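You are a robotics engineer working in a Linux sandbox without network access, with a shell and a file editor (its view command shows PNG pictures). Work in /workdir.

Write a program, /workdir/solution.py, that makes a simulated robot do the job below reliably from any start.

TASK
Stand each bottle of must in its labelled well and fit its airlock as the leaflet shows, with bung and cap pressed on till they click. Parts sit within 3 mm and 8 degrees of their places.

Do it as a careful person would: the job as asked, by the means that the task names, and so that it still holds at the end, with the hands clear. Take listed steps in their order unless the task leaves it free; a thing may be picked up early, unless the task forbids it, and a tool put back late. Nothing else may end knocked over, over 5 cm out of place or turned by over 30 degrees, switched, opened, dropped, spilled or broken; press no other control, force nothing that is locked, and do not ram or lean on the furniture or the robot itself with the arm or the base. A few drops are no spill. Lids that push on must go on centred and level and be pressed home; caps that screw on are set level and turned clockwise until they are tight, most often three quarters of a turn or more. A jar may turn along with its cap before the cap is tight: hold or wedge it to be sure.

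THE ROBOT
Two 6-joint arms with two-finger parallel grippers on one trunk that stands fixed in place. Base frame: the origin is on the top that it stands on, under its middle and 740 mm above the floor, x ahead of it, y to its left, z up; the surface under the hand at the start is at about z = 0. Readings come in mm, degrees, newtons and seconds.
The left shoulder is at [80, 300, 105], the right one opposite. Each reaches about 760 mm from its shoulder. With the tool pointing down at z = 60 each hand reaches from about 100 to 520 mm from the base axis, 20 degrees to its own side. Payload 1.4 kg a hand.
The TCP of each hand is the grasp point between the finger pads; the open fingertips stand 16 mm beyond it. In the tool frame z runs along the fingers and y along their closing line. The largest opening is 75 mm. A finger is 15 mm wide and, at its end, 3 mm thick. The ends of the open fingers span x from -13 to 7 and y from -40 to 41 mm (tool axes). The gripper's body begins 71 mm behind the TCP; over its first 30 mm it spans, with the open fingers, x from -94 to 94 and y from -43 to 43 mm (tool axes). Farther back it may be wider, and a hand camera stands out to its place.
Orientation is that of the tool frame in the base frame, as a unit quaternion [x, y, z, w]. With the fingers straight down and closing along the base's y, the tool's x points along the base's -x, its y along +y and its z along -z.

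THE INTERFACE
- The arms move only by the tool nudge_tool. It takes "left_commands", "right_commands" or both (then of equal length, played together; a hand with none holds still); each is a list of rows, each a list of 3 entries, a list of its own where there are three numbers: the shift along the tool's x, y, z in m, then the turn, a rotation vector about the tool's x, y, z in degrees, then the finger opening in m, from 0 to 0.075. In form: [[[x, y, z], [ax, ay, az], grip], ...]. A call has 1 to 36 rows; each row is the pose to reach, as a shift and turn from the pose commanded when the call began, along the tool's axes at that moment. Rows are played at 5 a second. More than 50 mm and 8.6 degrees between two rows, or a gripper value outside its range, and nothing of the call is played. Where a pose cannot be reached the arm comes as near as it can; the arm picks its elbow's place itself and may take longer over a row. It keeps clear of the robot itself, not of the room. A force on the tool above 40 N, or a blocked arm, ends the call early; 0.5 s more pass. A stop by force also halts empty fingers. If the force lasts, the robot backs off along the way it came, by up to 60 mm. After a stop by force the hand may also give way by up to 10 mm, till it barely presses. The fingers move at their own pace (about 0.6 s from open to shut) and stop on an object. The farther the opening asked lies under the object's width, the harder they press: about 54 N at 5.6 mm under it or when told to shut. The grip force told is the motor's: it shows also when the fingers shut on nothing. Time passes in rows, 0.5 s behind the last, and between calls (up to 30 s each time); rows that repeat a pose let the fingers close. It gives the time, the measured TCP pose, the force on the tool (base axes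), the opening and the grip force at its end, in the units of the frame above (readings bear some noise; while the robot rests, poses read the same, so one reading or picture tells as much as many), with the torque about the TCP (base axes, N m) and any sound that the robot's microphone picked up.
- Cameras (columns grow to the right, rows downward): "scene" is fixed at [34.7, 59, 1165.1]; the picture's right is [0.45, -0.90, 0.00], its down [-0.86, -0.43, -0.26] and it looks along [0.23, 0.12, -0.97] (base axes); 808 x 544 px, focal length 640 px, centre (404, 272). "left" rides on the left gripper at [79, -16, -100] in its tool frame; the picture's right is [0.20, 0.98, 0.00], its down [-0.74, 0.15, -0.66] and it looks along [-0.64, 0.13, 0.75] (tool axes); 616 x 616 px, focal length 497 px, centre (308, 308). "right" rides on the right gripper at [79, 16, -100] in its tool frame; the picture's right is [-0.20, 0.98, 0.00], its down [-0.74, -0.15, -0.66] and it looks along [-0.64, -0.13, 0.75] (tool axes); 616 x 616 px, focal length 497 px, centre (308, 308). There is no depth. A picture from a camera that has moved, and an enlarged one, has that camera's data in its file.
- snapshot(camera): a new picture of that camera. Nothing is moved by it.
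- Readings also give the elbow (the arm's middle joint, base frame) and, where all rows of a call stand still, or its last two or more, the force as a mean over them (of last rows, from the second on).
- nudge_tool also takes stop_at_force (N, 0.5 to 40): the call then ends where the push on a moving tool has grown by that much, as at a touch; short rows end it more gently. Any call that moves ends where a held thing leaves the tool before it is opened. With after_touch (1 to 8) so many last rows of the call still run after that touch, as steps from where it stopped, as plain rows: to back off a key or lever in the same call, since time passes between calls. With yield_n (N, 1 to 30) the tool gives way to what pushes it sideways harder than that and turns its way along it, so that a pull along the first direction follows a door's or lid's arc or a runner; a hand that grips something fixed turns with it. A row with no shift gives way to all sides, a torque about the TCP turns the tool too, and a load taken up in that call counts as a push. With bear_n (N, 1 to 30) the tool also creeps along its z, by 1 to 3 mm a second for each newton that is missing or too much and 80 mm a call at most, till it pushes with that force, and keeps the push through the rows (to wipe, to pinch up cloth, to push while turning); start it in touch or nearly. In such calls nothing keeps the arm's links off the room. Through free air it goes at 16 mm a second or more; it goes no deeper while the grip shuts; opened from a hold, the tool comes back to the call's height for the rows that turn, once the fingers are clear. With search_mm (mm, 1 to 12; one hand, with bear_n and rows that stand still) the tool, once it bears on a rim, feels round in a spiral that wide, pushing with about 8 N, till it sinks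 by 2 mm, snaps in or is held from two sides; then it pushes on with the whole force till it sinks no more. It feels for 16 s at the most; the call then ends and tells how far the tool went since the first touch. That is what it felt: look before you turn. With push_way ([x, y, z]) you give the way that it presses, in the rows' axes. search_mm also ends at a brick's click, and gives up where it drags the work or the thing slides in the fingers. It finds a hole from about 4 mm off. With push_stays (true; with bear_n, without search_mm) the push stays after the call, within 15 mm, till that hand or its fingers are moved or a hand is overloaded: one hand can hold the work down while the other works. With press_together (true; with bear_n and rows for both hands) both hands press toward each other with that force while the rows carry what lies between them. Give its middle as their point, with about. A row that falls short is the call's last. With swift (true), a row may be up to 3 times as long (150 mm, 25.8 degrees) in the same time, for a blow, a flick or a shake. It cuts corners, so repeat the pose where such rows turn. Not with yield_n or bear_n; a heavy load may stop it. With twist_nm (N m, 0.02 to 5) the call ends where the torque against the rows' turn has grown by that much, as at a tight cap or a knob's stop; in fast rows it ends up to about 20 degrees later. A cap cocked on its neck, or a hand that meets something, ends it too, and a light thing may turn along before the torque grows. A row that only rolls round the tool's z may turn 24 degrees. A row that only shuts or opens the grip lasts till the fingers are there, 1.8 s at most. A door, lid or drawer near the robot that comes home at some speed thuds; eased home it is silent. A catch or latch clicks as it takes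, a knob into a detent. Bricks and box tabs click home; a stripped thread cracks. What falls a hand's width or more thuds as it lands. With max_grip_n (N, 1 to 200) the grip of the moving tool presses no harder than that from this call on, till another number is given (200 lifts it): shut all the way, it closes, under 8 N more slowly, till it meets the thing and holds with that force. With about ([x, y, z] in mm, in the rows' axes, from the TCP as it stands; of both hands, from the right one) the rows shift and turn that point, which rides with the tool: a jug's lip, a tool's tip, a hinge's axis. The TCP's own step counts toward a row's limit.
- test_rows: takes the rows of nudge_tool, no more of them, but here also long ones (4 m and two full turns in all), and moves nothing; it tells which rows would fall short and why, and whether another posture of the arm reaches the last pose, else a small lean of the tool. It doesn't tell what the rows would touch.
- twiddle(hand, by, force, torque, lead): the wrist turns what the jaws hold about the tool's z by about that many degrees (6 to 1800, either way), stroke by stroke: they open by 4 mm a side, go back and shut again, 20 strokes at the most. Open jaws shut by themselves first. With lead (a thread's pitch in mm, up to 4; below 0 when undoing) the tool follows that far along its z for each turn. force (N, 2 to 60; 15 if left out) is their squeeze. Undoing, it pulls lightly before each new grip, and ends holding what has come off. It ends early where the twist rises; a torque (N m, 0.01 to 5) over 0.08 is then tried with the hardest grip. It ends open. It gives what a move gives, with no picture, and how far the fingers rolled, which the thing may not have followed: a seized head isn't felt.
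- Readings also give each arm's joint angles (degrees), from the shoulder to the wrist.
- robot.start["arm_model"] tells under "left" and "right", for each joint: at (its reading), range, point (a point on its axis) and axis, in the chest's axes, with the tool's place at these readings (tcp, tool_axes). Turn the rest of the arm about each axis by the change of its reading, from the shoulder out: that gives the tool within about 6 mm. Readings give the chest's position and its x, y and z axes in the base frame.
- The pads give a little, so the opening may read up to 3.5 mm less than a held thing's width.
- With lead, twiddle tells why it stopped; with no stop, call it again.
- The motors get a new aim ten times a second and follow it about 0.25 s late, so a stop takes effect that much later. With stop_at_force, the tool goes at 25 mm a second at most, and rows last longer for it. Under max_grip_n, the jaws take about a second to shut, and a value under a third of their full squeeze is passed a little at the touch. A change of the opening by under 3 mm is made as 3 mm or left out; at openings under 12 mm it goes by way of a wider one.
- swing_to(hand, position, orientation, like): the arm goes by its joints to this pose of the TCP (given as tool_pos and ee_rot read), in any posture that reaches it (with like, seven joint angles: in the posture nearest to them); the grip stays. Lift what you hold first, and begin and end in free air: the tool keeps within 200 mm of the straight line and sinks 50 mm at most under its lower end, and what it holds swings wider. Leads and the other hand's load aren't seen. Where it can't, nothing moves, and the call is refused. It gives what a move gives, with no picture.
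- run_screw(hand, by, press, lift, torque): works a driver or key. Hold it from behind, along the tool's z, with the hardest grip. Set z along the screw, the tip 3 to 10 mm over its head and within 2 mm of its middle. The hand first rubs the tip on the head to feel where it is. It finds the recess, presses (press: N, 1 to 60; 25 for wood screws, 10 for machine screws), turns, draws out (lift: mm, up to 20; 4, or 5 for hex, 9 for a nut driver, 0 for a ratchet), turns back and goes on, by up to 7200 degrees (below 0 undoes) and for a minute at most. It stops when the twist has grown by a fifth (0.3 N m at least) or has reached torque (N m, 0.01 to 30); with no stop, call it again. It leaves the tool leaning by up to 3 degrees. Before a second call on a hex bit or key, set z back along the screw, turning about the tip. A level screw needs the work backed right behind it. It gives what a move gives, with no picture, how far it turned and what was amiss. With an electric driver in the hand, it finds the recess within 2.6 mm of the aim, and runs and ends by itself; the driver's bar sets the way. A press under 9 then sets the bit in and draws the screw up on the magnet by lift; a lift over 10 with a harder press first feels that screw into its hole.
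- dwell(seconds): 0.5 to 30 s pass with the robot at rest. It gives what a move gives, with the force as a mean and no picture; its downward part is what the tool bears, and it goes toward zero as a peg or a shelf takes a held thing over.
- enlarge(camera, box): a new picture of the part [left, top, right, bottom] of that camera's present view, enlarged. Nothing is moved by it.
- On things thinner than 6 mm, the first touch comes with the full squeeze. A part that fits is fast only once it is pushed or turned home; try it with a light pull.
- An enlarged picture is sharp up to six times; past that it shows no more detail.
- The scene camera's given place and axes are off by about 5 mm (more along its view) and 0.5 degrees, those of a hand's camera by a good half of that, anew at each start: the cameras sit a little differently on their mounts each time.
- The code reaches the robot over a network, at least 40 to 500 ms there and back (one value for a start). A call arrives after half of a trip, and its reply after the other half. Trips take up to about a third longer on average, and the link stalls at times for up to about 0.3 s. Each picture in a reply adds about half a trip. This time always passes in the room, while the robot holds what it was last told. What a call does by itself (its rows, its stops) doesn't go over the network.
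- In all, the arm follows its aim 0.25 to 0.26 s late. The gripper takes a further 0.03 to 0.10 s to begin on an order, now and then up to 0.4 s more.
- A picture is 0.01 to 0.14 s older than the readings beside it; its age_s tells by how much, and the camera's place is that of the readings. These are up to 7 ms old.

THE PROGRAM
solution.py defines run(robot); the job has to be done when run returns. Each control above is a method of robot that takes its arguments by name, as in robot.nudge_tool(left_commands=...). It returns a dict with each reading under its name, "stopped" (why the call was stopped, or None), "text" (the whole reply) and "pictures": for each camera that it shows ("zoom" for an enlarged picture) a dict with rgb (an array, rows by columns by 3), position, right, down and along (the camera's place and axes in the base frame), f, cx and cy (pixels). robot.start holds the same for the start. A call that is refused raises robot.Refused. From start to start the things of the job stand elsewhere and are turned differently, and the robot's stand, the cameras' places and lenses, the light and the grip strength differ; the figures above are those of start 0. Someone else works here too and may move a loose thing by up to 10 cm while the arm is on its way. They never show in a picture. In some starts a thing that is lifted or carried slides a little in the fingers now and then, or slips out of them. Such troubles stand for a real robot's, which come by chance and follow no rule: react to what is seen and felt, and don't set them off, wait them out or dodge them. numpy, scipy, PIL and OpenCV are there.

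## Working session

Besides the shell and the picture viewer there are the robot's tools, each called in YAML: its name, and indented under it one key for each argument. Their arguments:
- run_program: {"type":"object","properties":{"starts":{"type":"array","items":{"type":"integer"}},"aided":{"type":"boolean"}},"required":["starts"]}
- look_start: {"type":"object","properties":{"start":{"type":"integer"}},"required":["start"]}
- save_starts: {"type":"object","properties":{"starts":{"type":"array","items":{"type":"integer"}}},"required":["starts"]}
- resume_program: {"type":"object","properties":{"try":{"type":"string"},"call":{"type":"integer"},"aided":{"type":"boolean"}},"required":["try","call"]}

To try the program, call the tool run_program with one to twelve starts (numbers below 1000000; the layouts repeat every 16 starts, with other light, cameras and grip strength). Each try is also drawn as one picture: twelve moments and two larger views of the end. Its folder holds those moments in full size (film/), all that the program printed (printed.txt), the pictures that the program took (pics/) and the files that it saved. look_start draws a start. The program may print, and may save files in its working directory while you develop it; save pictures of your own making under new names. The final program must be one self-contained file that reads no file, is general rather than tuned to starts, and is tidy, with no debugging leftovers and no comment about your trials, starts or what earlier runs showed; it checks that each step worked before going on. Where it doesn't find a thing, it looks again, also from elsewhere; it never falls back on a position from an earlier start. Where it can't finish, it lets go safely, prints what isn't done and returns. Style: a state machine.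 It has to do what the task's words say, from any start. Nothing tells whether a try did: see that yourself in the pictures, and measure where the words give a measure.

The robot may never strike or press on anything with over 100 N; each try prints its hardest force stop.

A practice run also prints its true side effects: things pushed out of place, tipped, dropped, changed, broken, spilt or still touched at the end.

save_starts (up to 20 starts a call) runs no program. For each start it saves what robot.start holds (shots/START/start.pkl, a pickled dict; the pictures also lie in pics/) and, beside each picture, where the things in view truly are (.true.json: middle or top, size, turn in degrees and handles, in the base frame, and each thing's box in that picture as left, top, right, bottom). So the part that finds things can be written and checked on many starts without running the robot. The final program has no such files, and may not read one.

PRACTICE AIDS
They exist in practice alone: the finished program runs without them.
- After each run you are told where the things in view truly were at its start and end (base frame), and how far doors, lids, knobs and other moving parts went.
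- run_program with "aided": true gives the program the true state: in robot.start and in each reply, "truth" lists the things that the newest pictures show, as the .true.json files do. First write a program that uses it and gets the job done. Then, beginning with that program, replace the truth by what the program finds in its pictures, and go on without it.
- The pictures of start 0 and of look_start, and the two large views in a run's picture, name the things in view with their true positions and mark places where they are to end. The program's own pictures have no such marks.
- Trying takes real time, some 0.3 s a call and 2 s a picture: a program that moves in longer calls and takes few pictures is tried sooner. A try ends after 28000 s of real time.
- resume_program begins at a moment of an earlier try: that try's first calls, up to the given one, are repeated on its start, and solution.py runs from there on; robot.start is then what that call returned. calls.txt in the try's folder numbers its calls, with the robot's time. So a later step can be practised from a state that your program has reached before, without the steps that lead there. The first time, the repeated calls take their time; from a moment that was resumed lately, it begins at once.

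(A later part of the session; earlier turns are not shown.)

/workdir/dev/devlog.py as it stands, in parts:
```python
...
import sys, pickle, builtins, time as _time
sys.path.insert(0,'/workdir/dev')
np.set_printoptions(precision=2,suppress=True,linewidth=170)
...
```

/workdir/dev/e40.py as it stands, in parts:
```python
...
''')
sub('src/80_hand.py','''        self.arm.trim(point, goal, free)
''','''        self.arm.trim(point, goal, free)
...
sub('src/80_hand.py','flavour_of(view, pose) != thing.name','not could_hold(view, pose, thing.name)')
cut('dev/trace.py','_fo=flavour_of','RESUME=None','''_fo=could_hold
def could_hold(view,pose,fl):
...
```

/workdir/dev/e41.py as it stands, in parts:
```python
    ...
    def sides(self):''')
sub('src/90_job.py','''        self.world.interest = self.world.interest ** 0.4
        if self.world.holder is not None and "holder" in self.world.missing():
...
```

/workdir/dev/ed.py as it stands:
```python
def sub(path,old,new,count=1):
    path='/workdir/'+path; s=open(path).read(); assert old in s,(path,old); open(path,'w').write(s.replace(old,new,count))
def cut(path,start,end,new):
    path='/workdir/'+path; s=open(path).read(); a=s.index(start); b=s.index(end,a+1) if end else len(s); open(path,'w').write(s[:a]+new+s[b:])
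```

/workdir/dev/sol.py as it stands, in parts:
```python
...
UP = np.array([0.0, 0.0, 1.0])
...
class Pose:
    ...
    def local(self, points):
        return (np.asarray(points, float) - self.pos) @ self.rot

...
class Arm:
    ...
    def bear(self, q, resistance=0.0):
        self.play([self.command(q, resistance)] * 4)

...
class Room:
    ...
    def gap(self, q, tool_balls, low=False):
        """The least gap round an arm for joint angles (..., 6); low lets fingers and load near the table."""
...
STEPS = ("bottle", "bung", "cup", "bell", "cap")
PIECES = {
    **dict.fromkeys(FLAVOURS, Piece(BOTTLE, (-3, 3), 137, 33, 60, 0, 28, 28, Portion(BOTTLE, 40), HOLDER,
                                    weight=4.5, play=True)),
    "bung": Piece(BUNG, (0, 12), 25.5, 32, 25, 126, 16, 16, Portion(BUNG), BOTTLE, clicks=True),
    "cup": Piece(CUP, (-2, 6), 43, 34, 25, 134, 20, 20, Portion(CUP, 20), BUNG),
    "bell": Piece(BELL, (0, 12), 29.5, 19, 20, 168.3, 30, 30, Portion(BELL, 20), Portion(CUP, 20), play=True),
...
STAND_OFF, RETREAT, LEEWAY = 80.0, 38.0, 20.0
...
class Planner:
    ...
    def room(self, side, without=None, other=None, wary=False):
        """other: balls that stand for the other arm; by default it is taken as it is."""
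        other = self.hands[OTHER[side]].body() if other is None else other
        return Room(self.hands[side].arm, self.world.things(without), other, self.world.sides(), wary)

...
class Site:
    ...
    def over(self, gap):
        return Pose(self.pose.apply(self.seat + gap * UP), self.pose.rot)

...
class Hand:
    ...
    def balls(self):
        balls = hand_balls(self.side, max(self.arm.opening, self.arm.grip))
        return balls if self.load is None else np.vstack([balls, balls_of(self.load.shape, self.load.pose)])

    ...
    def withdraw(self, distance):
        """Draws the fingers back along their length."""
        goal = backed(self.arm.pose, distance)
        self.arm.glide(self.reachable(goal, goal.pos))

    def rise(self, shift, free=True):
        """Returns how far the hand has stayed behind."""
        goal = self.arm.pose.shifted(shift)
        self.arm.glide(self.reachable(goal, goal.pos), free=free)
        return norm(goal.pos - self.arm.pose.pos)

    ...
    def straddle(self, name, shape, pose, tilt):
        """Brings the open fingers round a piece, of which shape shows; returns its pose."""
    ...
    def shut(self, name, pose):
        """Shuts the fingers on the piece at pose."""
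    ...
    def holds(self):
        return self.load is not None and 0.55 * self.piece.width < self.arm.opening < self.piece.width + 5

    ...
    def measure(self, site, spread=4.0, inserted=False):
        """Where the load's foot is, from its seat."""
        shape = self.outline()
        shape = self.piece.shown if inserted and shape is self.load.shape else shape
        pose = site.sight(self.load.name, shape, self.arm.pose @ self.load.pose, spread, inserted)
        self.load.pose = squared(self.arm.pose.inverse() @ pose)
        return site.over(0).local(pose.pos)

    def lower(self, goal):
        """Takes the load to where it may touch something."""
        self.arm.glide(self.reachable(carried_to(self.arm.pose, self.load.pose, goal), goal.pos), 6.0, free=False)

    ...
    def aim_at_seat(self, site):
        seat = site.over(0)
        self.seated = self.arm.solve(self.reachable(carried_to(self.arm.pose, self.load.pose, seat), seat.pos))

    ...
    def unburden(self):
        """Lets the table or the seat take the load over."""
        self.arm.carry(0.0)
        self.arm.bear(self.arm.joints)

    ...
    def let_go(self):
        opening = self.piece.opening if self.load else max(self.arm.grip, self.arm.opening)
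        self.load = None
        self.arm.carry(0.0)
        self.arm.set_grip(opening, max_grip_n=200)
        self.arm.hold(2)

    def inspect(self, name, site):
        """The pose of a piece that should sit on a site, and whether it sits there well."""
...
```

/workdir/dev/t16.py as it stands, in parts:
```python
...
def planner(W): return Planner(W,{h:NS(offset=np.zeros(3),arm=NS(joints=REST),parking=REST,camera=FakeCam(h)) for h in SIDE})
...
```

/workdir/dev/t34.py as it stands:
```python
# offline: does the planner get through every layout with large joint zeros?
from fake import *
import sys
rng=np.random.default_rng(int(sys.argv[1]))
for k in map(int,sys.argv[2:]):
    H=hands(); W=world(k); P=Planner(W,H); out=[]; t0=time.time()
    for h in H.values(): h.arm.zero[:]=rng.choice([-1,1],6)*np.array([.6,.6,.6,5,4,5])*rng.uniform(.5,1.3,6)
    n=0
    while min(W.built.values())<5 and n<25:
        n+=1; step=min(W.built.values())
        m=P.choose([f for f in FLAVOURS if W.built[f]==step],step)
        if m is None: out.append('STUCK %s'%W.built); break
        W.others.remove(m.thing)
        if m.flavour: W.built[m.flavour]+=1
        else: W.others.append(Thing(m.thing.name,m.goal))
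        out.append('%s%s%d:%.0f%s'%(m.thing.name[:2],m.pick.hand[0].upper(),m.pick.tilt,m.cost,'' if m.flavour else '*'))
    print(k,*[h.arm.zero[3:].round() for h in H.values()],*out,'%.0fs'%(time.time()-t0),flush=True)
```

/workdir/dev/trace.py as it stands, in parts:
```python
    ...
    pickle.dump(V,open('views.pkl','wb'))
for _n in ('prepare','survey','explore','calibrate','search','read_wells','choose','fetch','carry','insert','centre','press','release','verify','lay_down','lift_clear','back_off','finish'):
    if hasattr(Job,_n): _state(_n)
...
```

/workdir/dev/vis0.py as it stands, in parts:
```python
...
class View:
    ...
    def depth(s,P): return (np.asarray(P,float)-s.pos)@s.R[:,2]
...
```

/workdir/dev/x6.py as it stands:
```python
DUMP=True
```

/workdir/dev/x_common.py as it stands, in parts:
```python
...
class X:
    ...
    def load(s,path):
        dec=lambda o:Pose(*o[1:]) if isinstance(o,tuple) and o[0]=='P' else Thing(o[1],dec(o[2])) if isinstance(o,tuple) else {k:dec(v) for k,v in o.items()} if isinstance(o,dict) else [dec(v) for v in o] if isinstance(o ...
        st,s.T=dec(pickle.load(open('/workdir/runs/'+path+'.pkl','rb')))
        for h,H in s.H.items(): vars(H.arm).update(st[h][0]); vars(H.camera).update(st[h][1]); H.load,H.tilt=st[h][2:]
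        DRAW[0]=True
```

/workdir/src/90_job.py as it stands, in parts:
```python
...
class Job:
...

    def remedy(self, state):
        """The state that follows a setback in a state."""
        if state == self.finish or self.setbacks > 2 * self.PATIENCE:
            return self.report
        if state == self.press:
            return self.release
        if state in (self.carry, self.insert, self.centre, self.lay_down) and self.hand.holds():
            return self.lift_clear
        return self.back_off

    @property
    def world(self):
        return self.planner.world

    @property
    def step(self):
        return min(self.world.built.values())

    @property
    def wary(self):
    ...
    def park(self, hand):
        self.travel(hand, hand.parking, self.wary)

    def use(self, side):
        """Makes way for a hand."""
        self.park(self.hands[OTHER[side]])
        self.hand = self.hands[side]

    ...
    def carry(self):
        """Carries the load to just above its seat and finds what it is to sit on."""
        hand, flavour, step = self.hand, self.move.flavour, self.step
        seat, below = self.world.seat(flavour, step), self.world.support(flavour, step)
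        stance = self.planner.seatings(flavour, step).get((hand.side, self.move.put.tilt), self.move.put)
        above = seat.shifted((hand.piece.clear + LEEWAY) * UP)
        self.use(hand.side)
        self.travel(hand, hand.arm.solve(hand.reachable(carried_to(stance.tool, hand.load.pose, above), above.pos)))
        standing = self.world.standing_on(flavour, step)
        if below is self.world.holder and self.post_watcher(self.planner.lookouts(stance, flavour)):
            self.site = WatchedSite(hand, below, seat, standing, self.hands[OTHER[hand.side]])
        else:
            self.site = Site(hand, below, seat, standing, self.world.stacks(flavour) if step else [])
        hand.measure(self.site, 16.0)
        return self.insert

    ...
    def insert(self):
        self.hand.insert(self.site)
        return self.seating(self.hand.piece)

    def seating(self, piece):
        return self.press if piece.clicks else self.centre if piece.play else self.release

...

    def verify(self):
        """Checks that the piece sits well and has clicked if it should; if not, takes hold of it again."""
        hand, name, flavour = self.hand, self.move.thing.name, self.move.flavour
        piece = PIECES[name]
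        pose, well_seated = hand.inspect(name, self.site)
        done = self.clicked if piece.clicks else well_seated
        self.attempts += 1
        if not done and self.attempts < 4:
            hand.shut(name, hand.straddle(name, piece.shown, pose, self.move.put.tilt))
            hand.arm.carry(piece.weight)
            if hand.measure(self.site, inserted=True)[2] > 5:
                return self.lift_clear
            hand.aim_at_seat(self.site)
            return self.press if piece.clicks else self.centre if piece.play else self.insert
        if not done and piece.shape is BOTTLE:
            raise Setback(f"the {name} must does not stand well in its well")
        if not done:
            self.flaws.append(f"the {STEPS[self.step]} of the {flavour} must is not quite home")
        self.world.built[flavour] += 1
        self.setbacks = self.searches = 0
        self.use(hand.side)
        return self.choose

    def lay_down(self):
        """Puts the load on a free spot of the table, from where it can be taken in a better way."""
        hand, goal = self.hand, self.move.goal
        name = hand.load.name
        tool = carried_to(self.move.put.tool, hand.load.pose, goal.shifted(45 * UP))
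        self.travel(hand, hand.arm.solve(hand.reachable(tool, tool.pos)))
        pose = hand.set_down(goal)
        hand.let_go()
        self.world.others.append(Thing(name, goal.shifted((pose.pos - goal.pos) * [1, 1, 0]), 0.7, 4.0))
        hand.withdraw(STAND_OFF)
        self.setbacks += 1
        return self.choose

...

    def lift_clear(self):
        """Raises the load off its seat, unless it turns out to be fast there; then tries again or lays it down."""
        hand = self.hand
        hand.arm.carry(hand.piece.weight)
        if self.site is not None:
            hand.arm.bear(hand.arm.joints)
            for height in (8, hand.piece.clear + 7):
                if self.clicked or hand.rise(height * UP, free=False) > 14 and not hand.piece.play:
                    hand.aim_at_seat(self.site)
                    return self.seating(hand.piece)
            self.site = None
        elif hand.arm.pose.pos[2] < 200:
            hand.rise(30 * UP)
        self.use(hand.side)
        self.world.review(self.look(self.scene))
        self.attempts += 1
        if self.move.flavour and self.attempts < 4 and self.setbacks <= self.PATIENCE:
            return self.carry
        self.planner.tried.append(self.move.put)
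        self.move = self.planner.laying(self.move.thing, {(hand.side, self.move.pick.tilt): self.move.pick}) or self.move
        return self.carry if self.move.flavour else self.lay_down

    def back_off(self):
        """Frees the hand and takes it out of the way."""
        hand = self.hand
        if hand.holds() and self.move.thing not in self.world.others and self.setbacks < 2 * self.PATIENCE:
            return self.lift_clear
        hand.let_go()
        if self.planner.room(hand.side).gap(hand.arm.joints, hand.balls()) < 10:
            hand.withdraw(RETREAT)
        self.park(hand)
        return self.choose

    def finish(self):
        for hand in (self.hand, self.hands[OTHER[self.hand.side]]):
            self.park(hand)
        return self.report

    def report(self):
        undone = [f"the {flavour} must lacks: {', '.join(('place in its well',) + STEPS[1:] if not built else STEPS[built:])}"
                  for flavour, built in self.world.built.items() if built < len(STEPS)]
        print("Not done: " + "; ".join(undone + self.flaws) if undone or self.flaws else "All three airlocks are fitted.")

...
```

```bash
cd /workdir && cat > dev/e42.py <<'EOF'
from ed import *
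cut('src/90_job.py','    def remedy(self, state):','    @property\n    def world','''    def remedy(self, state):
        """The state that follows a setback in a state."""
        if state in (self.finish, self.give_up):
            return self.report
        if self.setbacks > 2 * self.PATIENCE:
            return self.give_up
        if state == self.press:
            return self.release
        if state == self.release:
            return self.verify
        if state == self.verify and self.hand.load is None:
            return self.look_again
        return self.lift_clear if self.hand.holds() and self.move.thing not in self.world.others else self.back_off

''')
cut('src/90_job.py','    def verify(self):','    def lay_down(self):','''    def verify(self):
        """Checks that the piece sits well and has clicked if it should; if not, takes hold of it again."""
        hand, name, flavour = self.hand, self.move.thing.name, self.move.flavour
        piece = PIECES[name]
        self.attempts += 1
        pose, well_seated = hand.inspect(name, self.site)
        if self.clicked if piece.clicks else well_seated:
            return self.note
        if self.attempts >= 4:
            self.flaws.append(f"the {STEPS[self.step]} of the {flavour} must is not quite home")
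            return self.note
        hand.shut(name, hand.straddle(name, piece.shown, pose, self.move.put.tilt))
        hand.arm.carry(piece.weight)
        if hand.measure(self.site, inserted=True)[2] > 5:
            return self.lift_clear
        hand.aim_at_seat(self.site)
        return self.seating(piece) if piece.clicks or piece.play else self.insert

    def look_again(self):
        """Checks from farther back a piece that went into its seat but could not be made out there."""
        if self.attempts < 3 and not self.clicked:
            self.hand.withdraw(20.0)
            return self.verify
        if not self.clicked:
            self.flaws.append(f"the {STEPS[self.step]} of the {self.move.flavour} must could not be checked")
        return self.note

    def note(self):
        """Enters the piece as fitted."""
        self.world.built[self.move.flavour] += 1
        self.setbacks = self.searches = 0
        self.use(self.hand.side)
        return self.choose

''')
cut('src/90_job.py','    def lift_clear(self):','        self.use(hand.side)\n        self.world.review','''    def lift_clear(self):
        """Raises the load off its seat, unless it turns out to be fast there; then tries again or lays it down."""
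        hand, site = self.hand, self.site
        hand.arm.carry(hand.piece.weight)
        if site is not None and hand.depth(site) > 5:
            hand.arm.bear(hand.arm.joints)
            hand.rise(8 * UP * (not self.clicked), free=False)
            if self.clicked or (hand.rise(hand.depth(site) * UP, free=False) > 14 and not hand.piece.play):
                hand.aim_at_seat(site)
                return self.seating(hand.piece)
        elif site is None and hand.arm.pose.pos[2] < 200:
            hand.rise(30 * UP)
        self.site = None
''')
cut('src/90_job.py','    def back_off(self):','    def finish(self):','''    def back_off(self):
        """Frees the hand and takes it out of the way."""
        hand = self.hand
        hand.let_go()
        if self.planner.room(hand.side).gap(hand.arm.joints, hand.balls()) < 10:
            hand.withdraw(RETREAT)
        self.park(hand)
        return self.choose

    def give_up(self):
        """Lowers what is still in the hand until something bears it, and lets go."""
        hand = self.hand
        while hand.holds() and hand.rise(-12 * UP, free=False) < 7:
            continue
        hand.unburden()
        hand.let_go()
        hand.withdraw(RETREAT)
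        return self.finish

''')
sub('src/80_hand.py','''    def lower(self, goal):''','''    def depth(self, site):
        """How far the load has to rise to be well clear of its site."""
        return self.piece.clear + 15 - site.over(0).local((self.arm.pose @ self.load.pose).pos)[2]

    def lower(self, goal):''')
sub('dev/trace.py',"'back_off','finish')","'back_off','finish','look_again','give_up')")
EOF
python3 dev/e42.py; export OMP_NUM_THREADS=1 OPENBLAS_NUM_THREADS=1; python3 dev/build.py devlog.py trace.py x6.py; python3 -m pyflakes dev/sol.py 2>&1 | head; (python3 dev/t34.py 3 0 1 2 3 4 5 6 7 > /tmp/a.txt 2>&1 &) ; timeout 560 python3 dev/t34.py 4 8 9 10 11 12 13 14 15; cat /tmp/a.txt
```

```text
python3.13: No module named pyflakes
8 [6. 3. 6.] [ 4. -5. -6.] buL35:4* quL21:1 plR56:5 grL35:0 buR35:0 buR35:0 buL0:16* buL28:1 cuR35:0 cuR28:1 cuR-56:26* cuL56:8 beR35:0 beR35:0 beL35:0 caR35:0 caR35:0 caL42:2 27s
9 [ 4. -4.  5.] [-5. -3. -6.] quL35:0 grR70:7 plL35:0 buL35:0 buR35:0 buL28:0 cuL35:1 cuR35:0 cuR42:1 beL42:1 beR35:0 beR42:1 caL35:0 caR35:4 caR0:18* caL35:0 25s
10 [ 3. -3. -4.] [-3.  5.  5.] grL28:5 quL35:0 plL42:1 buL35:0 buR35:0 buL28:1 cuL35:0 cuR42:1 cuL56:4 beL35:0 beL35:1 beL35:1 caL35:0 caR42:1 caL42:6 21s
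11 [-4.  5. -6.] [-6. -3.  3.] grL42:1 quR35:0 plL35:0 buL35:0 buR35:0 buL28:0 cuR35:0 cuL35:0 cuR42:4 beR35:1 beL35:0 beR49:2 caR35:0 caR35:1 caR42:3 23s
12 [ 5. -4. -3.] [-5.  2. -3.] grL35:0 quL35:0 plL42:1 buL35:0 buL35:0 buL28:1 cuL35:0 cuR35:0 cuL49:5 beR35:0 beL35:0 beL42:1 caR35:0 caR35:1 caR35:1 23s
13 [-5.  4. -6.] [-5.  3. -5.] plL35:0 quL35:0 grL35:0 buL28:0 buR35:0 buL35:3 cuL35:0 cuL35:0 cuL56:13 beL35:1 beR35:0 beR35:0 caL42:1 caR35:0 caR35:2 21s
14 [-6. -4. -3.] [ 4. -4.  5.] quR35:0 grR35:0 plL42:1 buR35:0 buR35:1 buL42:1 cuR35:0 cuR35:0 cuR28:1 beR35:0 beR35:0 beR35:1 caR35:0 caR35:0 caL49:12 19s
15 [ 6.  3. -5.] [-6. -3.  5.] caL42:1* plL28:2 grL63:14* grL28:0 quL42:1 buL28:3 buL28:1 buL28:1 cuL28:5 cuR49:3 cuL119:22* cuR91:7 beL35:23 beL35:8 beR42:2 caL35:22 caL35:8 caR42:1 37s
0 [-4. -3.  5.] [-6.  3.  5.] plL35:0 grL35:0 quL35:0 buL35:0 buL28:1 buL21:3 cuL35:0 cuL49:2 cuR-56:26* cuL56:11 beR49:2 beL49:2 beL56:10 caL35:1 caR7:15* caL35:1 caR42:15* caL35:0 27s
1 [-6.  4. -4.] [-6. -3.  5.] grL35:0 plL35:0 quL42:1 buL42:1 buR35:0 buR42:1 cuL42:1 cuR35:1 cuR35:1 beL35:0 beR35:1 beL35:2 caL35:1 caR42:1 caR35:1 25s
2 [ 5. -5.  4.] [ 3. -4. -4.] quL35:0 plL35:0 grL35:0 buR28:0 buL28:0 buL28:0 cuR42:1 cuL42:1 cuL35:1 beL35:1 beL35:1 beL35:2 caL35:3 caR42:2 caR28:11 22s
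3 [-3.  4.  6.] [ 5. -4. -6.] quR28:0 grR28:0 plL35:0 buL35:0 buL35:0 buR-14:20* buL28:0 cuR35:0 cuR35:0 cuR35:0 beR35:0 beR42:1 beR35:1 caR35:0 caR35:0 caR21:14* caL35:0 25s
4 [ 3.  5. -3.] [-5. -4.  3.] quL35:0 grL35:0 plL28:1 buL35:0 buL28:0 buL28:0 cuR35:0 cuR35:1 cuR35:0 beR35:1 beL35:0 beR35:8 caR35:0 caR42:1 caR35:1 19s
5 [-5. -3.  4.] [-5.  3.  5.] plR56:4 grL35:0 quR28:0 buL35:0 buL35:0 buL35:0 cuR28:1 cuR28:1 cuL56:19 beR35:0 beR35:0 beR35:1 caR35:0 caR35:0 caR35:0 22s
6 [-4. -2.  5.] [6. 5. 4.] plL28:3 quR56:4 grL35:0 buL28:0 buL35:0 buL21:2 cuL35:0 cuR42:1 cuR49:4 beL35:0 beL35:1 beR56:7 caL42:3 caR42:1 caR-7:17* caL35:0 21s
7 [-5. -2. -4.] [ 5.  3. -3.] beL35:0* grL35:0 plL35:0 quL35:0 buL28:0 buL35:0 buL28:7 cuL35:1 cuR56:6 cuR91:8 beL42:1 beL42:1 beL49:2 caL35:0 caL35:0 caL35:0 25s
```

```bash
cd /workdir && python3 - <<'EOF'
import sys; sys.path.insert(0,'/workdir/dev')
from ed import *
sub('src/90_job.py','''            return self.verify
        if state == self.verify and self.hand.load is None:''','''            return self.release if self.hand.load else self.verify
        if state == self.verify and self.hand.load is None:''')
EOF
python3 dev/build.py devlog.py trace.py x6.py; python3 -c "import ast;ast.parse(open('solution.py').read())"; df -h /workdir | tail -1; du -sh runs runs/034_start52; free -m
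```

```text
/dev/vda        252G  6.5G   75G   8% /
4.5G	runs
               total        used        free      shared  buff/cache   available
Mem:            3984         351        3485          13         383        3633
Swap:              0           0           0
```

run_program:
  starts: [48,56,57,63,55,51]

```text
start 48: the program ran to its end; ended at 1915 s after 1114 calls; force stops 0; side effects: none; picture: runs/038_start48/film.png
truly, at the start (base frame, mm): bottle holder middle [294.0, 241.0, 19.0], turned 76.0 degrees; plum must bottle middle [368.0, -8.0, 71.0], turned -62.0 degrees; airlock cup middle [169.0, -84.0, 32.0], turned 111.0 degrees; airlock bell middle [215.0, 55.0, 17.0], turned 24.0 degrees; grape must bottle middle [486.0, 436.0, 71.0], turned 124.0 degrees; airlock cup middle [323.0, -251.0, 32.0], turned 118.0 degrees; airlock bell middle [392.0, -212.0, 17.0], turned 153.0 degrees; quince must bottle middle [308.0, 494.0, 71.0], turned -150.0 degrees; airlock cup middle [540.0, -229.0, 17.0], turned -141.0 degrees; airlock bell middle [524.0, -177.0, 17.0], turned 77.0 degrees; rubber bung middle [470.0, 218.0, 14.0], turned 75.0 degrees; airlock cap middle [261.0, -76.0, 12.0], turned -95.0 degrees; rubber bung middle [155.0, 445.0, 14.0], turned 136.0 degrees; airlock cap middle [599.0, -41.0, 12.0], turned -127.0 degrees; rubber bung middle [408.0, 464.0, 14.0], turned -148.0 degrees; airlock cap middle [263.0, -421.0, 12.0], turned 29.0 degrees
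truly, at the end (base frame, mm): bottle holder middle [294.0, 240.0, 19.0], turned 76.0 degrees; plum must bottle middle [270.0, 146.0, 81.0], turned -56.0 degrees; airlock cup middle [319.0, 333.0, 176.0], turned -175.0 degrees; grape must bottle middle [294.0, 240.0, 81.0], turned 93.0 degrees; airlock cup middle [270.0, 146.0, 176.0], turned -168.0 degrees; airlock bell middle [288.0, -203.0, 17.0], turned 154.0 degrees; quince must bottle middle [319.0, 333.0, 81.0], turned 175.0 degrees; airlock cup middle [302.0, 239.0, 191.0], turned -164.0 degrees; rubber bung middle [294.0, 240.0, 150.0], turned 28.0 degrees; airlock cap middle [261.0, -76.0, 12.0], turned -95.0 degrees; rubber bung middle [319.0, 333.0, 150.0], turned 47.0 degrees; airlock cap middle [599.0, -41.0, 12.0], turned -127.0 degrees; rubber bung middle [270.0, 146.0, 150.0], turned 157.0 degrees; airlock cap middle [263.0, -421.0, 12.0], turned 29.0 degrees
Setback in fetch: the cup is not to be seen where it should be
Setback in insert: the cup has not gone in
Setback in insert: the cup has not gone in
Setback in insert: the cup has not gone in
Setback in insert: the bell has not gone in
Setback in carry: the cup below is not to be seen where it should be
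Setback in carry: the cup below is not to be seen where it should be
Setback in carry: the cup below is not to be seen where it should be
Setback in insert: the bell has not gone in
Setback in carry: the cup below is not to be seen where it should be
Setback in carry: the cup below is not to be seen where it should be
Setback in carry: the cup below is not to be seen where it should be
Setback in carry: the cup below is not to be seen where it should be
Not done: the plum must lacks: cap; the grape must lacks: bell, cap; the quince must lacks: bell, cap

start 56: the program ran to its end; ended at 637 s after 323 calls; force stops 0; side effects: none; picture: runs/038_start56/film.png
truly, at the start (base frame, mm): bottle holder middle [168.0, 0.0, 19.0], turned 85.0 degrees; plum must bottle middle [377.0, 227.0, 71.0], turned -60.0 degrees; airlock cup middle [559.0, -285.0, 32.0], turned 109.0 degrees; airlock bell middle [382.0, -178.0, 17.0], turned 42.0 degrees; grape must bottle middle [443.0, 29.0, 71.0], turned -133.0 degrees; airlock cup middle [501.0, -53.0, 32.0], turned 96.0 degrees; airlock bell middle [271.0, -116.0, 17.0], turned 46.0 degrees; quince must bottle middle [313.0, 60.0, 71.0], turned 154.0 degrees; airlock cup middle [503.0, -267.0, 17.0], turned 142.0 degrees; airlock bell middle [529.0, -468.0, 17.0], turned -164.0 degrees; rubber bung middle [66.0, 77.0, 14.0], turned -54.0 degrees; airlock cap middle [358.0, -509.0, 12.0], turned -51.0 degrees; rubber bung middle [369.0, 145.0, 14.0], turned -62.0 degrees; airlock cap middle [243.0, -245.0, 12.0], turned -67.0 degrees; rubber bung middle [161.0, 226.0, 14.0], turned 173.0 degrees; airlock cap middle [245.0, -497.0, 12.0], turned 53.0 degrees
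truly, at the end (base frame, mm): bottle holder middle [168.0, 0.0, 19.0], turned 85.0 degrees; plum must bottle middle [161.0, -95.0, 81.0], turned -61.0 degrees; airlock cup middle [559.0, -285.0, 32.0], turned 109.0 degrees; airlock bell middle [382.0, -178.0, 17.0], turned 42.0 degrees; grape must bottle middle [169.0, 0.0, 81.0], turned -165.0 degrees; airlock cup middle [501.0, -53.0, 32.0], turned 96.0 degrees; quince must bottle middle [177.0, 95.0, 81.0], turned 99.0 degrees; airlock cup middle [503.0, -267.0, 17.0], turned 142.0 degrees; airlock bell middle [529.0, -468.0, 17.0], turned -164.0 degrees; rubber bung middle [289.0, 151.0, 14.0], turned 31.0 degrees; airlock cap middle [358.0, -509.0, 12.0], turned -51.0 degrees; rubber bung middle [373.0, 139.0, 14.0], turned -63.0 degrees; airlock cap middle [243.0, -245.0, 12.0], turned -67.0 degrees; rubber bung middle [161.0, 226.0, 14.0], turned 173.0 degrees; airlock cap middle [245.0, -497.0, 12.0], turned 53.0 degrees; leaflet middle [672.0, -14.0, 133.0], turned -82.0 degrees
Setback in carry: no free way for the right arm
Setback in fetch: the right arm was stopped: out of reach
Setback in lift_clear: the right arm was stopped: out of reach
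Setback in lift_clear: the right arm was stopped: out of reach
Setback in lift_clear: the right arm was stopped: out of reach
Setback in lift_clear: the right arm was stopped: out of reach
Setback in lift_clear: the right arm was stopped: out of reach
Setback in lift_clear: the right arm was stopped: out of reach
Setback in lift_clear: the right arm was stopped: out of reach
Setback in lift_clear: the right arm was stopped: out of reach
Setback in lift_clear: the right arm was stopped: out of reach
Setback in lift_clear: the right arm was stopped: out of reach
Setback in lift_clear: the right arm was stopped: out of reach
Setback in lift_clear: the right arm was stopped: out of reach
Setback in lift_clear: the right arm was stopped: out of reach
Setback in lift_clear: the right arm was stopped: out of reach
Setback in lift_clear: the right arm was stopped: out of reach
Setback in lift_clear: the right arm was stopped: out of reach
Setback in lift_clear: the right arm was stopped: out of reach
Setback in lift_clear: the right arm was stopped: out of reach
Setback in lift_clear: the right arm was stopped: out of reach
Setback in lift_clear: the right arm was stopped: out of reach
Setback in give_up: the right arm was stopped: out of reach
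Not done: the plum must lacks: bung, cup, bell, cap; the grape must lacks: bung, cup, bell, cap; the quince must lacks: bung, cup, bell, cap

start 57: the program ran to its end; ended at 1471 s after 917 calls; force stops 0; side effects: none; picture: runs/038_start57/film.png
truly, at the start (base frame, mm): bottle holder middle [301.0, 77.0, 19.0], turned 72.0 degrees; plum must bottle middle [428.0, 436.0, 71.0], turned 16.0 degrees; airlock cup middle [386.0, -152.0, 32.0], turned 125.0 degrees; airlock bell middle [434.0, -14.0, 17.0], turned 76.0 degrees; grape must bottle middle [179.0, 319.0, 71.0], turned 89.0 degrees; airlock cup middle [626.0, -254.0, 32.0], turned -172.0 degrees; airlock bell middle [347.0, -218.0, 17.0], turned 135.0 degrees; quince must bottle middle [456.0, 63.0, 71.0], turned 168.0 degrees; airlock cup middle [449.0, -104.0, 32.0], turned -152.0 degrees; airlock bell middle [371.0, -469.0, 17.0], turned 121.0 degrees; rubber bung middle [138.0, -8.0, 14.0], turned 8.0 degrees; airlock cap middle [187.0, -298.0, 12.0], turned -16.0 degrees; rubber bung middle [275.0, 404.0, 14.0], turned -89.0 degrees; airlock cap middle [256.0, -215.0, 12.0], turned -24.0 degrees; rubber bung middle [372.0, 303.0, 14.0], turned 138.0 degrees; airlock holder middle [440.0, -320.0, 15.0], turned -90.0 degrees
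truly, at the end (base frame, mm): bottle holder middle [301.0, 77.0, 19.0], turned 72.0 degrees; plum must bottle middle [273.0, -15.0, 81.0], turned -64.0 degrees; airlock cup middle [299.0, 77.0, 176.0], turned 160.0 degrees; grape must bottle middle [300.0, 77.0, 81.0], turned 16.0 degrees; airlock cup middle [628.0, -255.0, 32.0], turned -171.0 degrees; airlock bell middle [347.0, -218.0, 17.0], turned 135.0 degrees; quince must bottle middle [329.0, 168.0, 81.0], turned 166.0 degrees; airlock cup middle [329.0, 168.0, 176.0], turned -116.0 degrees; airlock bell middle [371.0, -469.0, 17.0], turned 121.0 degrees; airlock cap middle [187.0, -298.0, 12.0], turned -16.0 degrees; rubber bung middle [273.0, -15.0, 150.0], turned 165.0 degrees; airlock cap middle [256.0, -215.0, 12.0], turned -24.0 degrees; airlock cap middle [256.0, -302.0, 12.0], turned -122.0 degrees
Setback in fetch: the right arm was stopped: stopped in row 10 (right hand): the arm was blocked; the commanded pose is now the measured one
Setback in insert: the right hand does not get where it is sent
Setback in insert: the right hand does not get where it is sent
Setback in insert: the right hand does not get where it is sent
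Setback in fetch: the right hand does not get where it is sent
Setback in fetch: the right hand does not get where it is sent
Setback in fetch: the right hand does not get where it is sent
Setback in fetch: the right hand does not get where it is sent
Setback in fetch: the right hand does not get where it is sent
Setback in fetch: the right hand does not get where it is sent
Setback in fetch: the right hand does not get where it is sent
Setback in fetch: the right hand does not get where it is sent
Setback in fetch: the right hand does not get where it is sent
Setback in fetch: the right hand does not get where it is sent
Setback in fetch: the right hand does not get where it is sent
Setback in fetch: the right hand does not get where it is sent
Setback in fetch: the right hand does not get where it is sent
Not done: the plum must lacks: cup, bell, cap; the grape must lacks: bell, cap; the quince must lacks: bell, cap

start 63: the program ran to its end; ended at 1208 s after 687 calls; force stops 0; side effects: none; picture: runs/038_start63/film.png
truly, at the start (base frame, mm): bottle holder middle [216.0, 226.0, 19.0], turned -88.0 degrees; plum must bottle middle [352.0, 527.0, 71.0], turned 51.0 degrees; airlock cup middle [443.0, 157.0, 17.0], turned -26.0 degrees; airlock bell middle [400.0, 291.0, 17.0], turned -79.0 degrees; grape must bottle middle [427.0, 806.0, 71.0], turned 49.0 degrees; airlock cup middle [413.0, 53.0, 40.0], turned 142.0 degrees; airlock bell middle [143.0, 21.0, 17.0], turned 22.0 degrees; quince must bottle middle [434.0, 673.0, 71.0], turned 69.0 degrees; airlock cup middle [228.0, -146.0, 32.0], turned 157.0 degrees; airlock bell middle [308.0, -21.0, 17.0], turned 96.0 degrees; rubber bung middle [279.0, 781.0, 14.0], turned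 -99.0 degrees; airlock cap middle [214.0, -7.0, 12.0], turned -36.0 degrees; rubber bung middle [217.0, 745.0, 14.0], turned 35.0 degrees; airlock cap middle [629.0, 56.0, 12.0], turned 133.0 degrees; rubber bung middle [129.0, 483.0, 14.0], turned 172.0 degrees; airlock cap middle [348.0, 186.0, 12.0], turned -120.0 degrees
truly, at the end (base frame, mm): bottle holder middle [216.0, 226.0, 19.0], turned -88.0 degrees; plum must bottle middle [212.0, 322.0, 81.0], turned 36.0 degrees; airlock cup middle [220.0, 128.0, 176.0], turned -11.0 degrees; airlock bell middle [400.0, 291.0, 17.0], turned -79.0 degrees; grape must bottle middle [216.0, 225.0, 81.0], turned -28.0 degrees; airlock cup middle [212.0, 322.0, 176.0], turned -117.0 degrees; airlock bell middle [143.0, 21.0, 17.0], turned 22.0 degrees; quince must bottle middle [221.0, 129.0, 81.0], turned -20.0 degrees; airlock cup middle [216.0, 226.0, 176.0], turned -170.0 degrees; airlock bell middle [308.0, -21.0, 17.0], turned 96.0 degrees; rubber bung middle [216.0, 225.0, 150.0], turned -179.0 degrees; airlock cap middle [214.0, -7.0, 12.0], turned -36.0 degrees; airlock cap middle [351.0, -200.0, 12.0], turned 96.0 degrees; rubber bung middle [221.0, 129.0, 150.0], turned 70.0 degrees; airlock cap middle [348.0, 186.0, 12.0], turned -120.0 degrees
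Setback in fetch: no free way for the right arm
Setback in back_off: no free way for the right arm
Setback in back_off: no free way for the right arm
Setback in back_off: no free way for the right arm
Setback in back_off: no free way for the right arm
Setback in back_off: no free way for the right arm
Setback in back_off: no free way for the right arm
Setback in back_off: no free way for the right arm
Setback in back_off: no free way for the right arm
Setback in back_off: no free way for the right arm
Setback in back_off: no free way for the right arm
Setback in back_off: no free way for the right arm
Setback in back_off: no free way for the right arm
Setback in back_off: no free way for the right arm
Setback in back_off: no free way for the right arm
Setback in back_off: no free way for the right arm
Setback in back_off: no free way for the right arm
Setback in back_off: no free way for the right arm
Setback in back_off: no free way for the right arm
Setback in back_off: no free way for the right arm
Setback in back_off: no free way for the right arm
Not done: the plum must lacks: bell, cap; the grape must lacks: bell, cap; the quince must lacks: bell, cap

start 55: the program ran to its end; ended at 1846 s after 1165 calls; force stops 0; side effects: none; picture: runs/038_start55/film.png
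truly, at the start (base frame, mm): bottle holder middle [374.0, 202.0, 19.0], turned -8.0 degrees; plum must bottle middle [230.0, 425.0, 71.0], turned 131.0 degrees; airlock cup middle [582.0, -117.0, 32.0], turned 20.0 degrees; airlock bell middle [571.0, 197.0, 17.0], turned 90.0 degrees; grape must bottle middle [137.0, 636.0, 71.0], turned 23.0 degrees; airlock cup middle [354.0, -31.0, 17.0], turned 80.0 degrees; airlock bell middle [265.0, -29.0, 17.0], turned 154.0 degrees; quince must bottle middle [510.0, 339.0, 71.0], turned -100.0 degrees; airlock cup middle [222.0, 54.0, 32.0], turned -100.0 degrees; airlock bell middle [509.0, -122.0, 17.0], turned 50.0 degrees; rubber bung middle [388.0, 313.0, 14.0], turned 131.0 degrees; airlock cap middle [525.0, 23.0, 12.0], turned -98.0 degrees; airlock cap middle [111.0, -123.0, 12.0], turned -124.0 degrees; rubber bung middle [202.0, 544.0, 14.0], turned 96.0 degrees; airlock cap middle [249.0, -204.0, 12.0], turned -85.0 degrees; airlock holder middle [440.0, -120.0, 15.0], turned -90.0 degrees
truly, at the end (base frame, mm): bottle holder middle [374.0, 202.0, 19.0], turned -8.0 degrees; plum must bottle middle [279.0, 214.0, 81.0], turned 63.0 degrees; grape must bottle middle [372.0, 201.0, 81.0], turned -63.0 degrees; quince must bottle middle [471.0, 189.0, 81.0], turned -120.0 degrees; airlock cup middle [471.0, 189.0, 176.0], turned -38.0 degrees; airlock cap middle [373.0, 200.0, 204.0], turned -83.0 degrees; rubber bung middle [471.0, 189.0, 150.0], turned -151.0 degrees; airlock cap middle [471.0, 189.0, 204.0], turned -27.0 degrees; airlock cap middle [279.0, 214.0, 204.0], turned -23.0 degrees
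Setback in fetch: the cup is not to be seen where it should be
Setback in insert: the cap stays on the rim
All three airlocks are fitted.

start 51: the program ran to its end; ended at 1421 s after 895 calls; force stops 0; side effects: none; picture: runs/038_start51/film.png
truly, at the start (base frame, mm): bottle holder middle [210.0, -116.0, 19.0], turned -176.0 degrees; plum must bottle middle [419.0, 28.0, 71.0], turned 172.0 degrees; airlock cup middle [307.0, -572.0, 32.0], turned -57.0 degrees; airlock bell middle [294.0, -285.0, 17.0], turned -17.0 degrees; grape must bottle middle [108.0, 68.0, 71.0], turned -48.0 degrees; airlock cup middle [397.0, -226.0, 32.0], turned 5.0 degrees; airlock bell middle [489.0, -302.0, 17.0], turned 69.0 degrees; quince must bottle middle [439.0, -107.0, 71.0], turned 8.0 degrees; airlock cup middle [135.0, -582.0, 32.0], turned 118.0 degrees; rubber bung middle [163.0, -264.0, 14.0], turned -72.0 degrees; airlock cap middle [336.0, -225.0, 12.0], turned -70.0 degrees; rubber bung middle [518.0, 245.0, 14.0], turned -54.0 degrees; airlock cap middle [323.0, -714.0, 12.0], turned 101.0 degrees; rubber bung middle [445.0, 163.0, 14.0], turned 65.0 degrees; airlock cap middle [311.0, -352.0, 12.0], turned 93.0 degrees; airlock holder middle [440.0, -520.0, 15.0], turned -90.0 degrees
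truly, at the end (base frame, mm): bottle holder middle [211.0, -116.0, 19.0], turned -176.0 degrees; plum must bottle middle [306.0, -110.0, 81.0], turned 168.0 degrees; airlock cup middle [117.0, -124.0, 176.0], turned 61.0 degrees; airlock bell middle [308.0, -111.0, 195.0], turned 46.0 degrees; grape must bottle middle [211.0, -116.0, 81.0], turned -99.0 degrees; airlock cup middle [211.0, -115.0, 176.0], turned 46.0 degrees; airlock bell middle [116.0, -123.0, 195.0], turned 143.0 degrees; quince must bottle middle [116.0, -124.0, 81.0], turned 53.0 degrees; airlock cup middle [306.0, -110.0, 176.0], turned -127.0 degrees; airlock bell middle [212.0, -115.0, 195.0], turned -144.0 degrees; rubber bung middle [116.0, -124.0, 150.0], turned 86.0 degrees; airlock cap middle [306.0, -110.0, 204.0], turned -39.0 degrees; rubber bung middle [306.0, -110.0, 150.0], turned -106.0 degrees; airlock cap middle [211.0, -115.0, 204.0], turned -148.0 degrees; airlock cap middle [117.0, -124.0, 204.0], turned -158.0 degrees
All three airlocks are fitted.
```

```bash
cd /workdir; grep -E "PRINT|MOVE|FOUND|measure|INSPECT|text:|shut" runs/038_start48/dev.txt | cut -c1-140 | awk -F'[][]' '$2>380' | head -120
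```

```text
[387]   MOVE bung [157. 445.  14.] left tilt 21 cost 0.4+1.1 -> quince [322. 340. 136.]
[389]   FOUND bung [-2.2  1.4  0.4] lean [ 0.  -1.5] blur 3.0
[401]   shut 26.9 20.6 lever [ 0.29 -0.   12.32]
[405]   measure [ 2.12  9.62 38.82] opening 26.9
[410]   measure [-2.65 -0.66 23.93] opening 30.1
[415]   measure [-0.05  1.19 19.02] opening 30.1
[419]   measure [ 0.12  0.62 19.18] opening 30.1
[424]   measure [ 1.09  0.16 16.67] opening 30.1
[428]   measure [ 8.31  1.58 19.89] opening 30.1
[433]   measure [-0.31 -0.32 17.81] opening 30.1
[438]   measure [-3.34 -0.38  9.71] opening 30.1
[441]   measure [-3.36 -0.47  3.05] opening 30.1
[444]    text: None ['heard: snap']
[449]   INSPECT bung [-1.51 -0.13  1.15]  ang 1.6 True
[459]   MOVE cup [172. -87.  32.] left tilt 35 cost 0.0+1.1 -> quince [322. 340. 144.]
[461]   FOUND cup [-0.2 -3.9  4.2] lean [0.1 1.4] blur 3.7
[473]   shut 32.9 26.6 lever [-1.88  0.    6.19]
[477]   measure [ 1.15  7.75 40.73] opening 32.9
[480]   measure [ 0.38  1.03 28.41] opening 32.9
[485]   measure [ 0.11 -0.25 23.9 ] opening 32.9
[490]   measure [ 0.87  0.27 11.55] opening 32.9
[493]   measure [ 0.52  0.08 -0.51] opening 32.9
[498]   INSPECT cup [ 1.62  0.17 -1.16]  ang 1.9 True
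[508]   MOVE cup [ 327. -256.   32.] right tilt 42 cost 0.3+0.7 -> plum [274. 154. 144.]
[511]   FOUND cup [-1.7  3.8  2. ] lean [-0.4 -0. ] blur 4.3
[518]   shut 32.9 26.9 lever [-2.35  0.    6.68]
[522]   measure [ 5.28 10.55 38.83] opening 32.9
[527]   measure [-0.99 -1.45 22.2 ] opening 32.9
[532]   measure [-1.02 -0.16 30.89] opening 32.9
[537]   measure [-1.21 -0.95 21.3 ] opening 32.9
[540]   measure [-0.   -0.   22.11] opening 32.9
[545]   measure [ 0.53  0.56 11.49] opening 32.9
[548]   measure [ 0.31  0.75 -0.56] opening 32.9
[553]   INSPECT cup [ 1.08  1.92 -1.3 ]  ang 1.7 True
[563]   MOVE cup [ 535. -222.   32.] right tilt 56 cost 3.7+5.4 -> grape [298. 247. 144.]
[568] PRINT Setback in fetch: the cup is not to be seen where it should be
[596]   MOVE cup [ 540. -231.   17.] right tilt 98 cost 3.0+2.0 -> None [ 147. -105.   17.]
[598]   FOUND cup [ 0.2  3.2 -2.7] lean [ 36.7 -44. ] blur 13.2
[610]   shut 33.2 20.6 lever [-2.7  -0.    7.42]
[635]   MOVE cup [ 178. -125.   17.] right tilt 91 cost 0.6+14.7 -> grape [298. 247. 144.]
[638]   FOUND cup [ 2.2 -9.8  3.3] lean [-40.4  40.6] blur 3.8
[650]   shut 32.9 21.1 lever [-2.03 -0.    4.69]
[655]   measure [ 5.23  7.95 29.8 ] opening 32.9
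[660]   measure [ 2.01  1.24 28.29] opening 32.9
[665]   measure [-0.5   1.23 18.72] opening 32.9
[667]   measure [-0.4   0.26 24.51] opening 32.9
[672]   measure [ 1.6  -2.52 23.55] opening 32.9
[677]   measure [ 0.14 -0.12 24.23] opening 32.9
[682]   measure [-0.91  0.06  9.86] opening 32.9
[685]   measure [-0.26  1.15  7.6 ] opening 32.9
[685] PRINT Setback in insert: the cup has not gone in
[700]   measure [-7.59  9.78 45.29] opening 32.9
[704]   measure [ 0.11 -1.1  24.31] opening 32.9
[708]   measure [ 0.    0.28 24.18] opening 32.9
[713]   measure [ 7.35 -1.37  7.98] opening 32.9
[716]   measure [ 6.13 -0.96  7.39] opening 32.9
[716] PRINT Setback in insert: the cup has not gone in
[731]   measure [-4.27  1.5  44.41] opening 32.9
[733]   measure [ 1.07  4.31 24.82] opening 32.9
[736]   measure [11.03  1.42 22.58] opening 32.9
[741]   measure [ 1.53 -0.17 29.06] opening 32.9
[746]   measure [ 1.1   0.29 23.93] opening 32.9
[750]   measure [-0.22  1.37 20.81] opening 32.9
[754]   measure [-0.29  0.06 22.56] opening 32.9
[758]   measure [ 0.96 -0.25 12.28] opening 32.9
[761]   measure [0.76 0.35 6.4 ] opening 32.9
[761] PRINT Setback in insert: the cup has not gone in
[776]   measure [ 3.09  5.73 44.81] opening 32.9
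[781]   measure [ 5.37  1.77 16.02] opening 32.9
[786]   measure [-0.18 -0.63 27.95] opening 32.9
[789]   measure [ 0.36  0.31 22.7 ] opening 32.9
[793]   measure [ 0.57 -0.59 11.6 ] opening 32.9
[796]   measure [ 0.86 -0.36  1.04] opening 32.9
[801]   INSPECT cup [1.18 0.22 0.95]  ang 0.3 True
[811]   MOVE bell [218.  53.  17.] left tilt 35 cost 1.3+0.3 -> plum [274. 154. 178.]
[816]   FOUND bell [-1.7 -3.2  1.9] lean [-0.1  1. ] blur 3.5
[827]   shut 18.2 16.0 lever [-0.17  0.   12.68]
[831]   measure [ 0.54 10.   49.14] opening 18.2
[835]   measure [-0.65 -0.42 37.01] opening 18.2
[837]   measure [ 0.47  0.76 34.43] opening 18.2
[842]   measure [ 0.6   1.53 21.68] opening 18.2
[844]   measure [0.75 0.24 5.38] opening 18.2
[847]   measure [-0.09  0.2   3.4 ] opening 18.2
[851]   INSPECT bell [-0.41  0.45  0.71]  ang 0.1 True
[861]   MOVE bell [ 397. -217.   17.] left tilt 42 cost 1.1+0.7 -> grape [298. 247. 178.]
[863]   FOUND bell [-0.1 -0.9  7. ] lean [-0.4  1.5] blur 4.3
[878]   shut 17.8 16.1 lever [ 0.39  0.   12.65]
[882]   measure [ 3.14  9.11 46.21] opening 17.8
[887]   measure [ 0.41 -1.24 36.82] opening 17.8
[889]   measure [-0.11  1.37 31.67] opening 17.8
[892]   measure [ 0.95  0.38 33.11] opening 17.8
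[897]   measure [-0.05 -1.66 22.03] opening 17.8
[899]   measure [ 1.46 -1.8  21.71] opening 17.8
[899] PRINT Setback in insert: the bell has not gone in
[914] PRINT Setback in carry: the cup below is not to be seen where it should be
[925] PRINT Setback in carry: the cup below is not to be seen where it should be
[936] PRINT Setback in carry: the cup below is not to be seen where it should be
[964]   MOVE bell [ 290. -210.   17.] left tilt 35 cost 0.0+5.4 -> grape [298. 247. 178.]
[966]   FOUND bell [ 1.2 -0.2  5.6] lean [-0.1  1.7] blur 4.0
[978]   shut 18.2 16.2 lever [-0.82  0.   10.6 ]
[982]   measure [-11.24  12.98  45.18] opening 18.2
[987]   measure [ 0.81 -1.25 38.72] opening 18.2
[990]   measure [ 1.22 -0.12 33.9 ] opening 18.2
[994]   measure [ 0.69 -1.2  30.67] opening 18.2
[998]   measure [-0.15 -0.15 33.19] opening 18.2
[1003]   measure [ 0.72 -0.83 22.24] opening 18.2
[1005]   measure [ 1.39 -0.63 21.82] opening 18.2
[1005] PRINT Setback in insert: the bell has not gone in
[1020] PRINT Setback in carry: the cup below is not to be seen where it should be
[1031] PRINT Setback in carry: the cup below is not to be seen where it should be
[1042] PRINT Setback in carry: the cup below is not to be seen where it should be
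[1074]   MOVE bell [151. -73.  17.] left tilt 42 cost 0.0+8.9 -> grape [298. 247. 178.]
[1076]   FOUND bell [ 0.6 -0.4  5. ] lean [0.1 1.5] blur 4.0
[1088]   shut 18.2 16.5 lever [ 0.03 -0.   12.43]
[1092] PRINT Setback in carry: the cup below is not to be seen where it should be
[1114] PRINT Not done: the plum must lacks: cap; the grape must lacks: bell, cap; the quince must lacks: bell, cap
```

```bash
cd /workdir && cat dev/sh.py | head -20; ls runs/038_start48/fit | awk -F. '$1>560 && $1<1010' | tr '\n' ' '; python3 dev/sh.py 038_start48 565 598 612 638 652 685 761 796 801 892 899 914
```

```text
# sh.py run n1 n2 ... : sheet of the fit pictures
from off import *
d=glob.glob('/workdir/runs/%s*'%sys.argv[1])[0]; ims=[]
for n in sys.argv[2:]:
    f=glob.glob(d+('/map/%04d.jpg'%int(n[1:]) if n[0]=='m' else '/fit/%04d.jpg'%int(n)))
    if f: im=cv2.imread(f[0]); cv2.putText(im,n,(5,25),0,.8,(255,255,0),2); ims.append(im)
c=min(len(ims),3 if len(ims)!=4 else 2); sheet(ims,c,min(1400//c,620) if c>1 else 1000)
0565.jpg 0598.jpg 0603.jpg 0608.jpg 0612.jpg 0614.jpg 0638.jpg 0643.jpg 0648.jpg 0652.jpg 0655.jpg 0660.jpg 0665.jpg 0667.jpg 0672.jpg 0677.jpg 0682.jpg 0685.jpg 0700.jpg 0704.jpg 0708.jpg 0713.jpg 0716.jpg 0731.jpg 0733.jpg 0736.jpg 0741.jpg 0746.jpg 0750.jpg 0754.jpg 0758.jpg 0761.jpg 0776.jpg 0781.jpg 0786.jpg 0789.jpg 0793.jpg 0796.jpg 0801.jpg 0816.jpg 0821.jpg 0825.jpg 0829.jpg 0831.jpg 0835.jpg 0837.jpg 0842.jpg 0844.jpg 0847.jpg 0851.jpg 0863.jpg 0868.jpg 0873.jpg 0876.jpg 0880.jpg 0882.jpg 0887.jpg 0889.jpg 0892.jpg 0897.jpg 0899.jpg 0914.jpg 0925.jpg 0936.jpg 0948.jpg 0966.jpg 0971.jpg 0976.jpg 0980.jpg 0982.jpg 0987.jpg 0990.jpg 0994.jpg 0998.jpg 1003.jpg 1005.jpg 
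```

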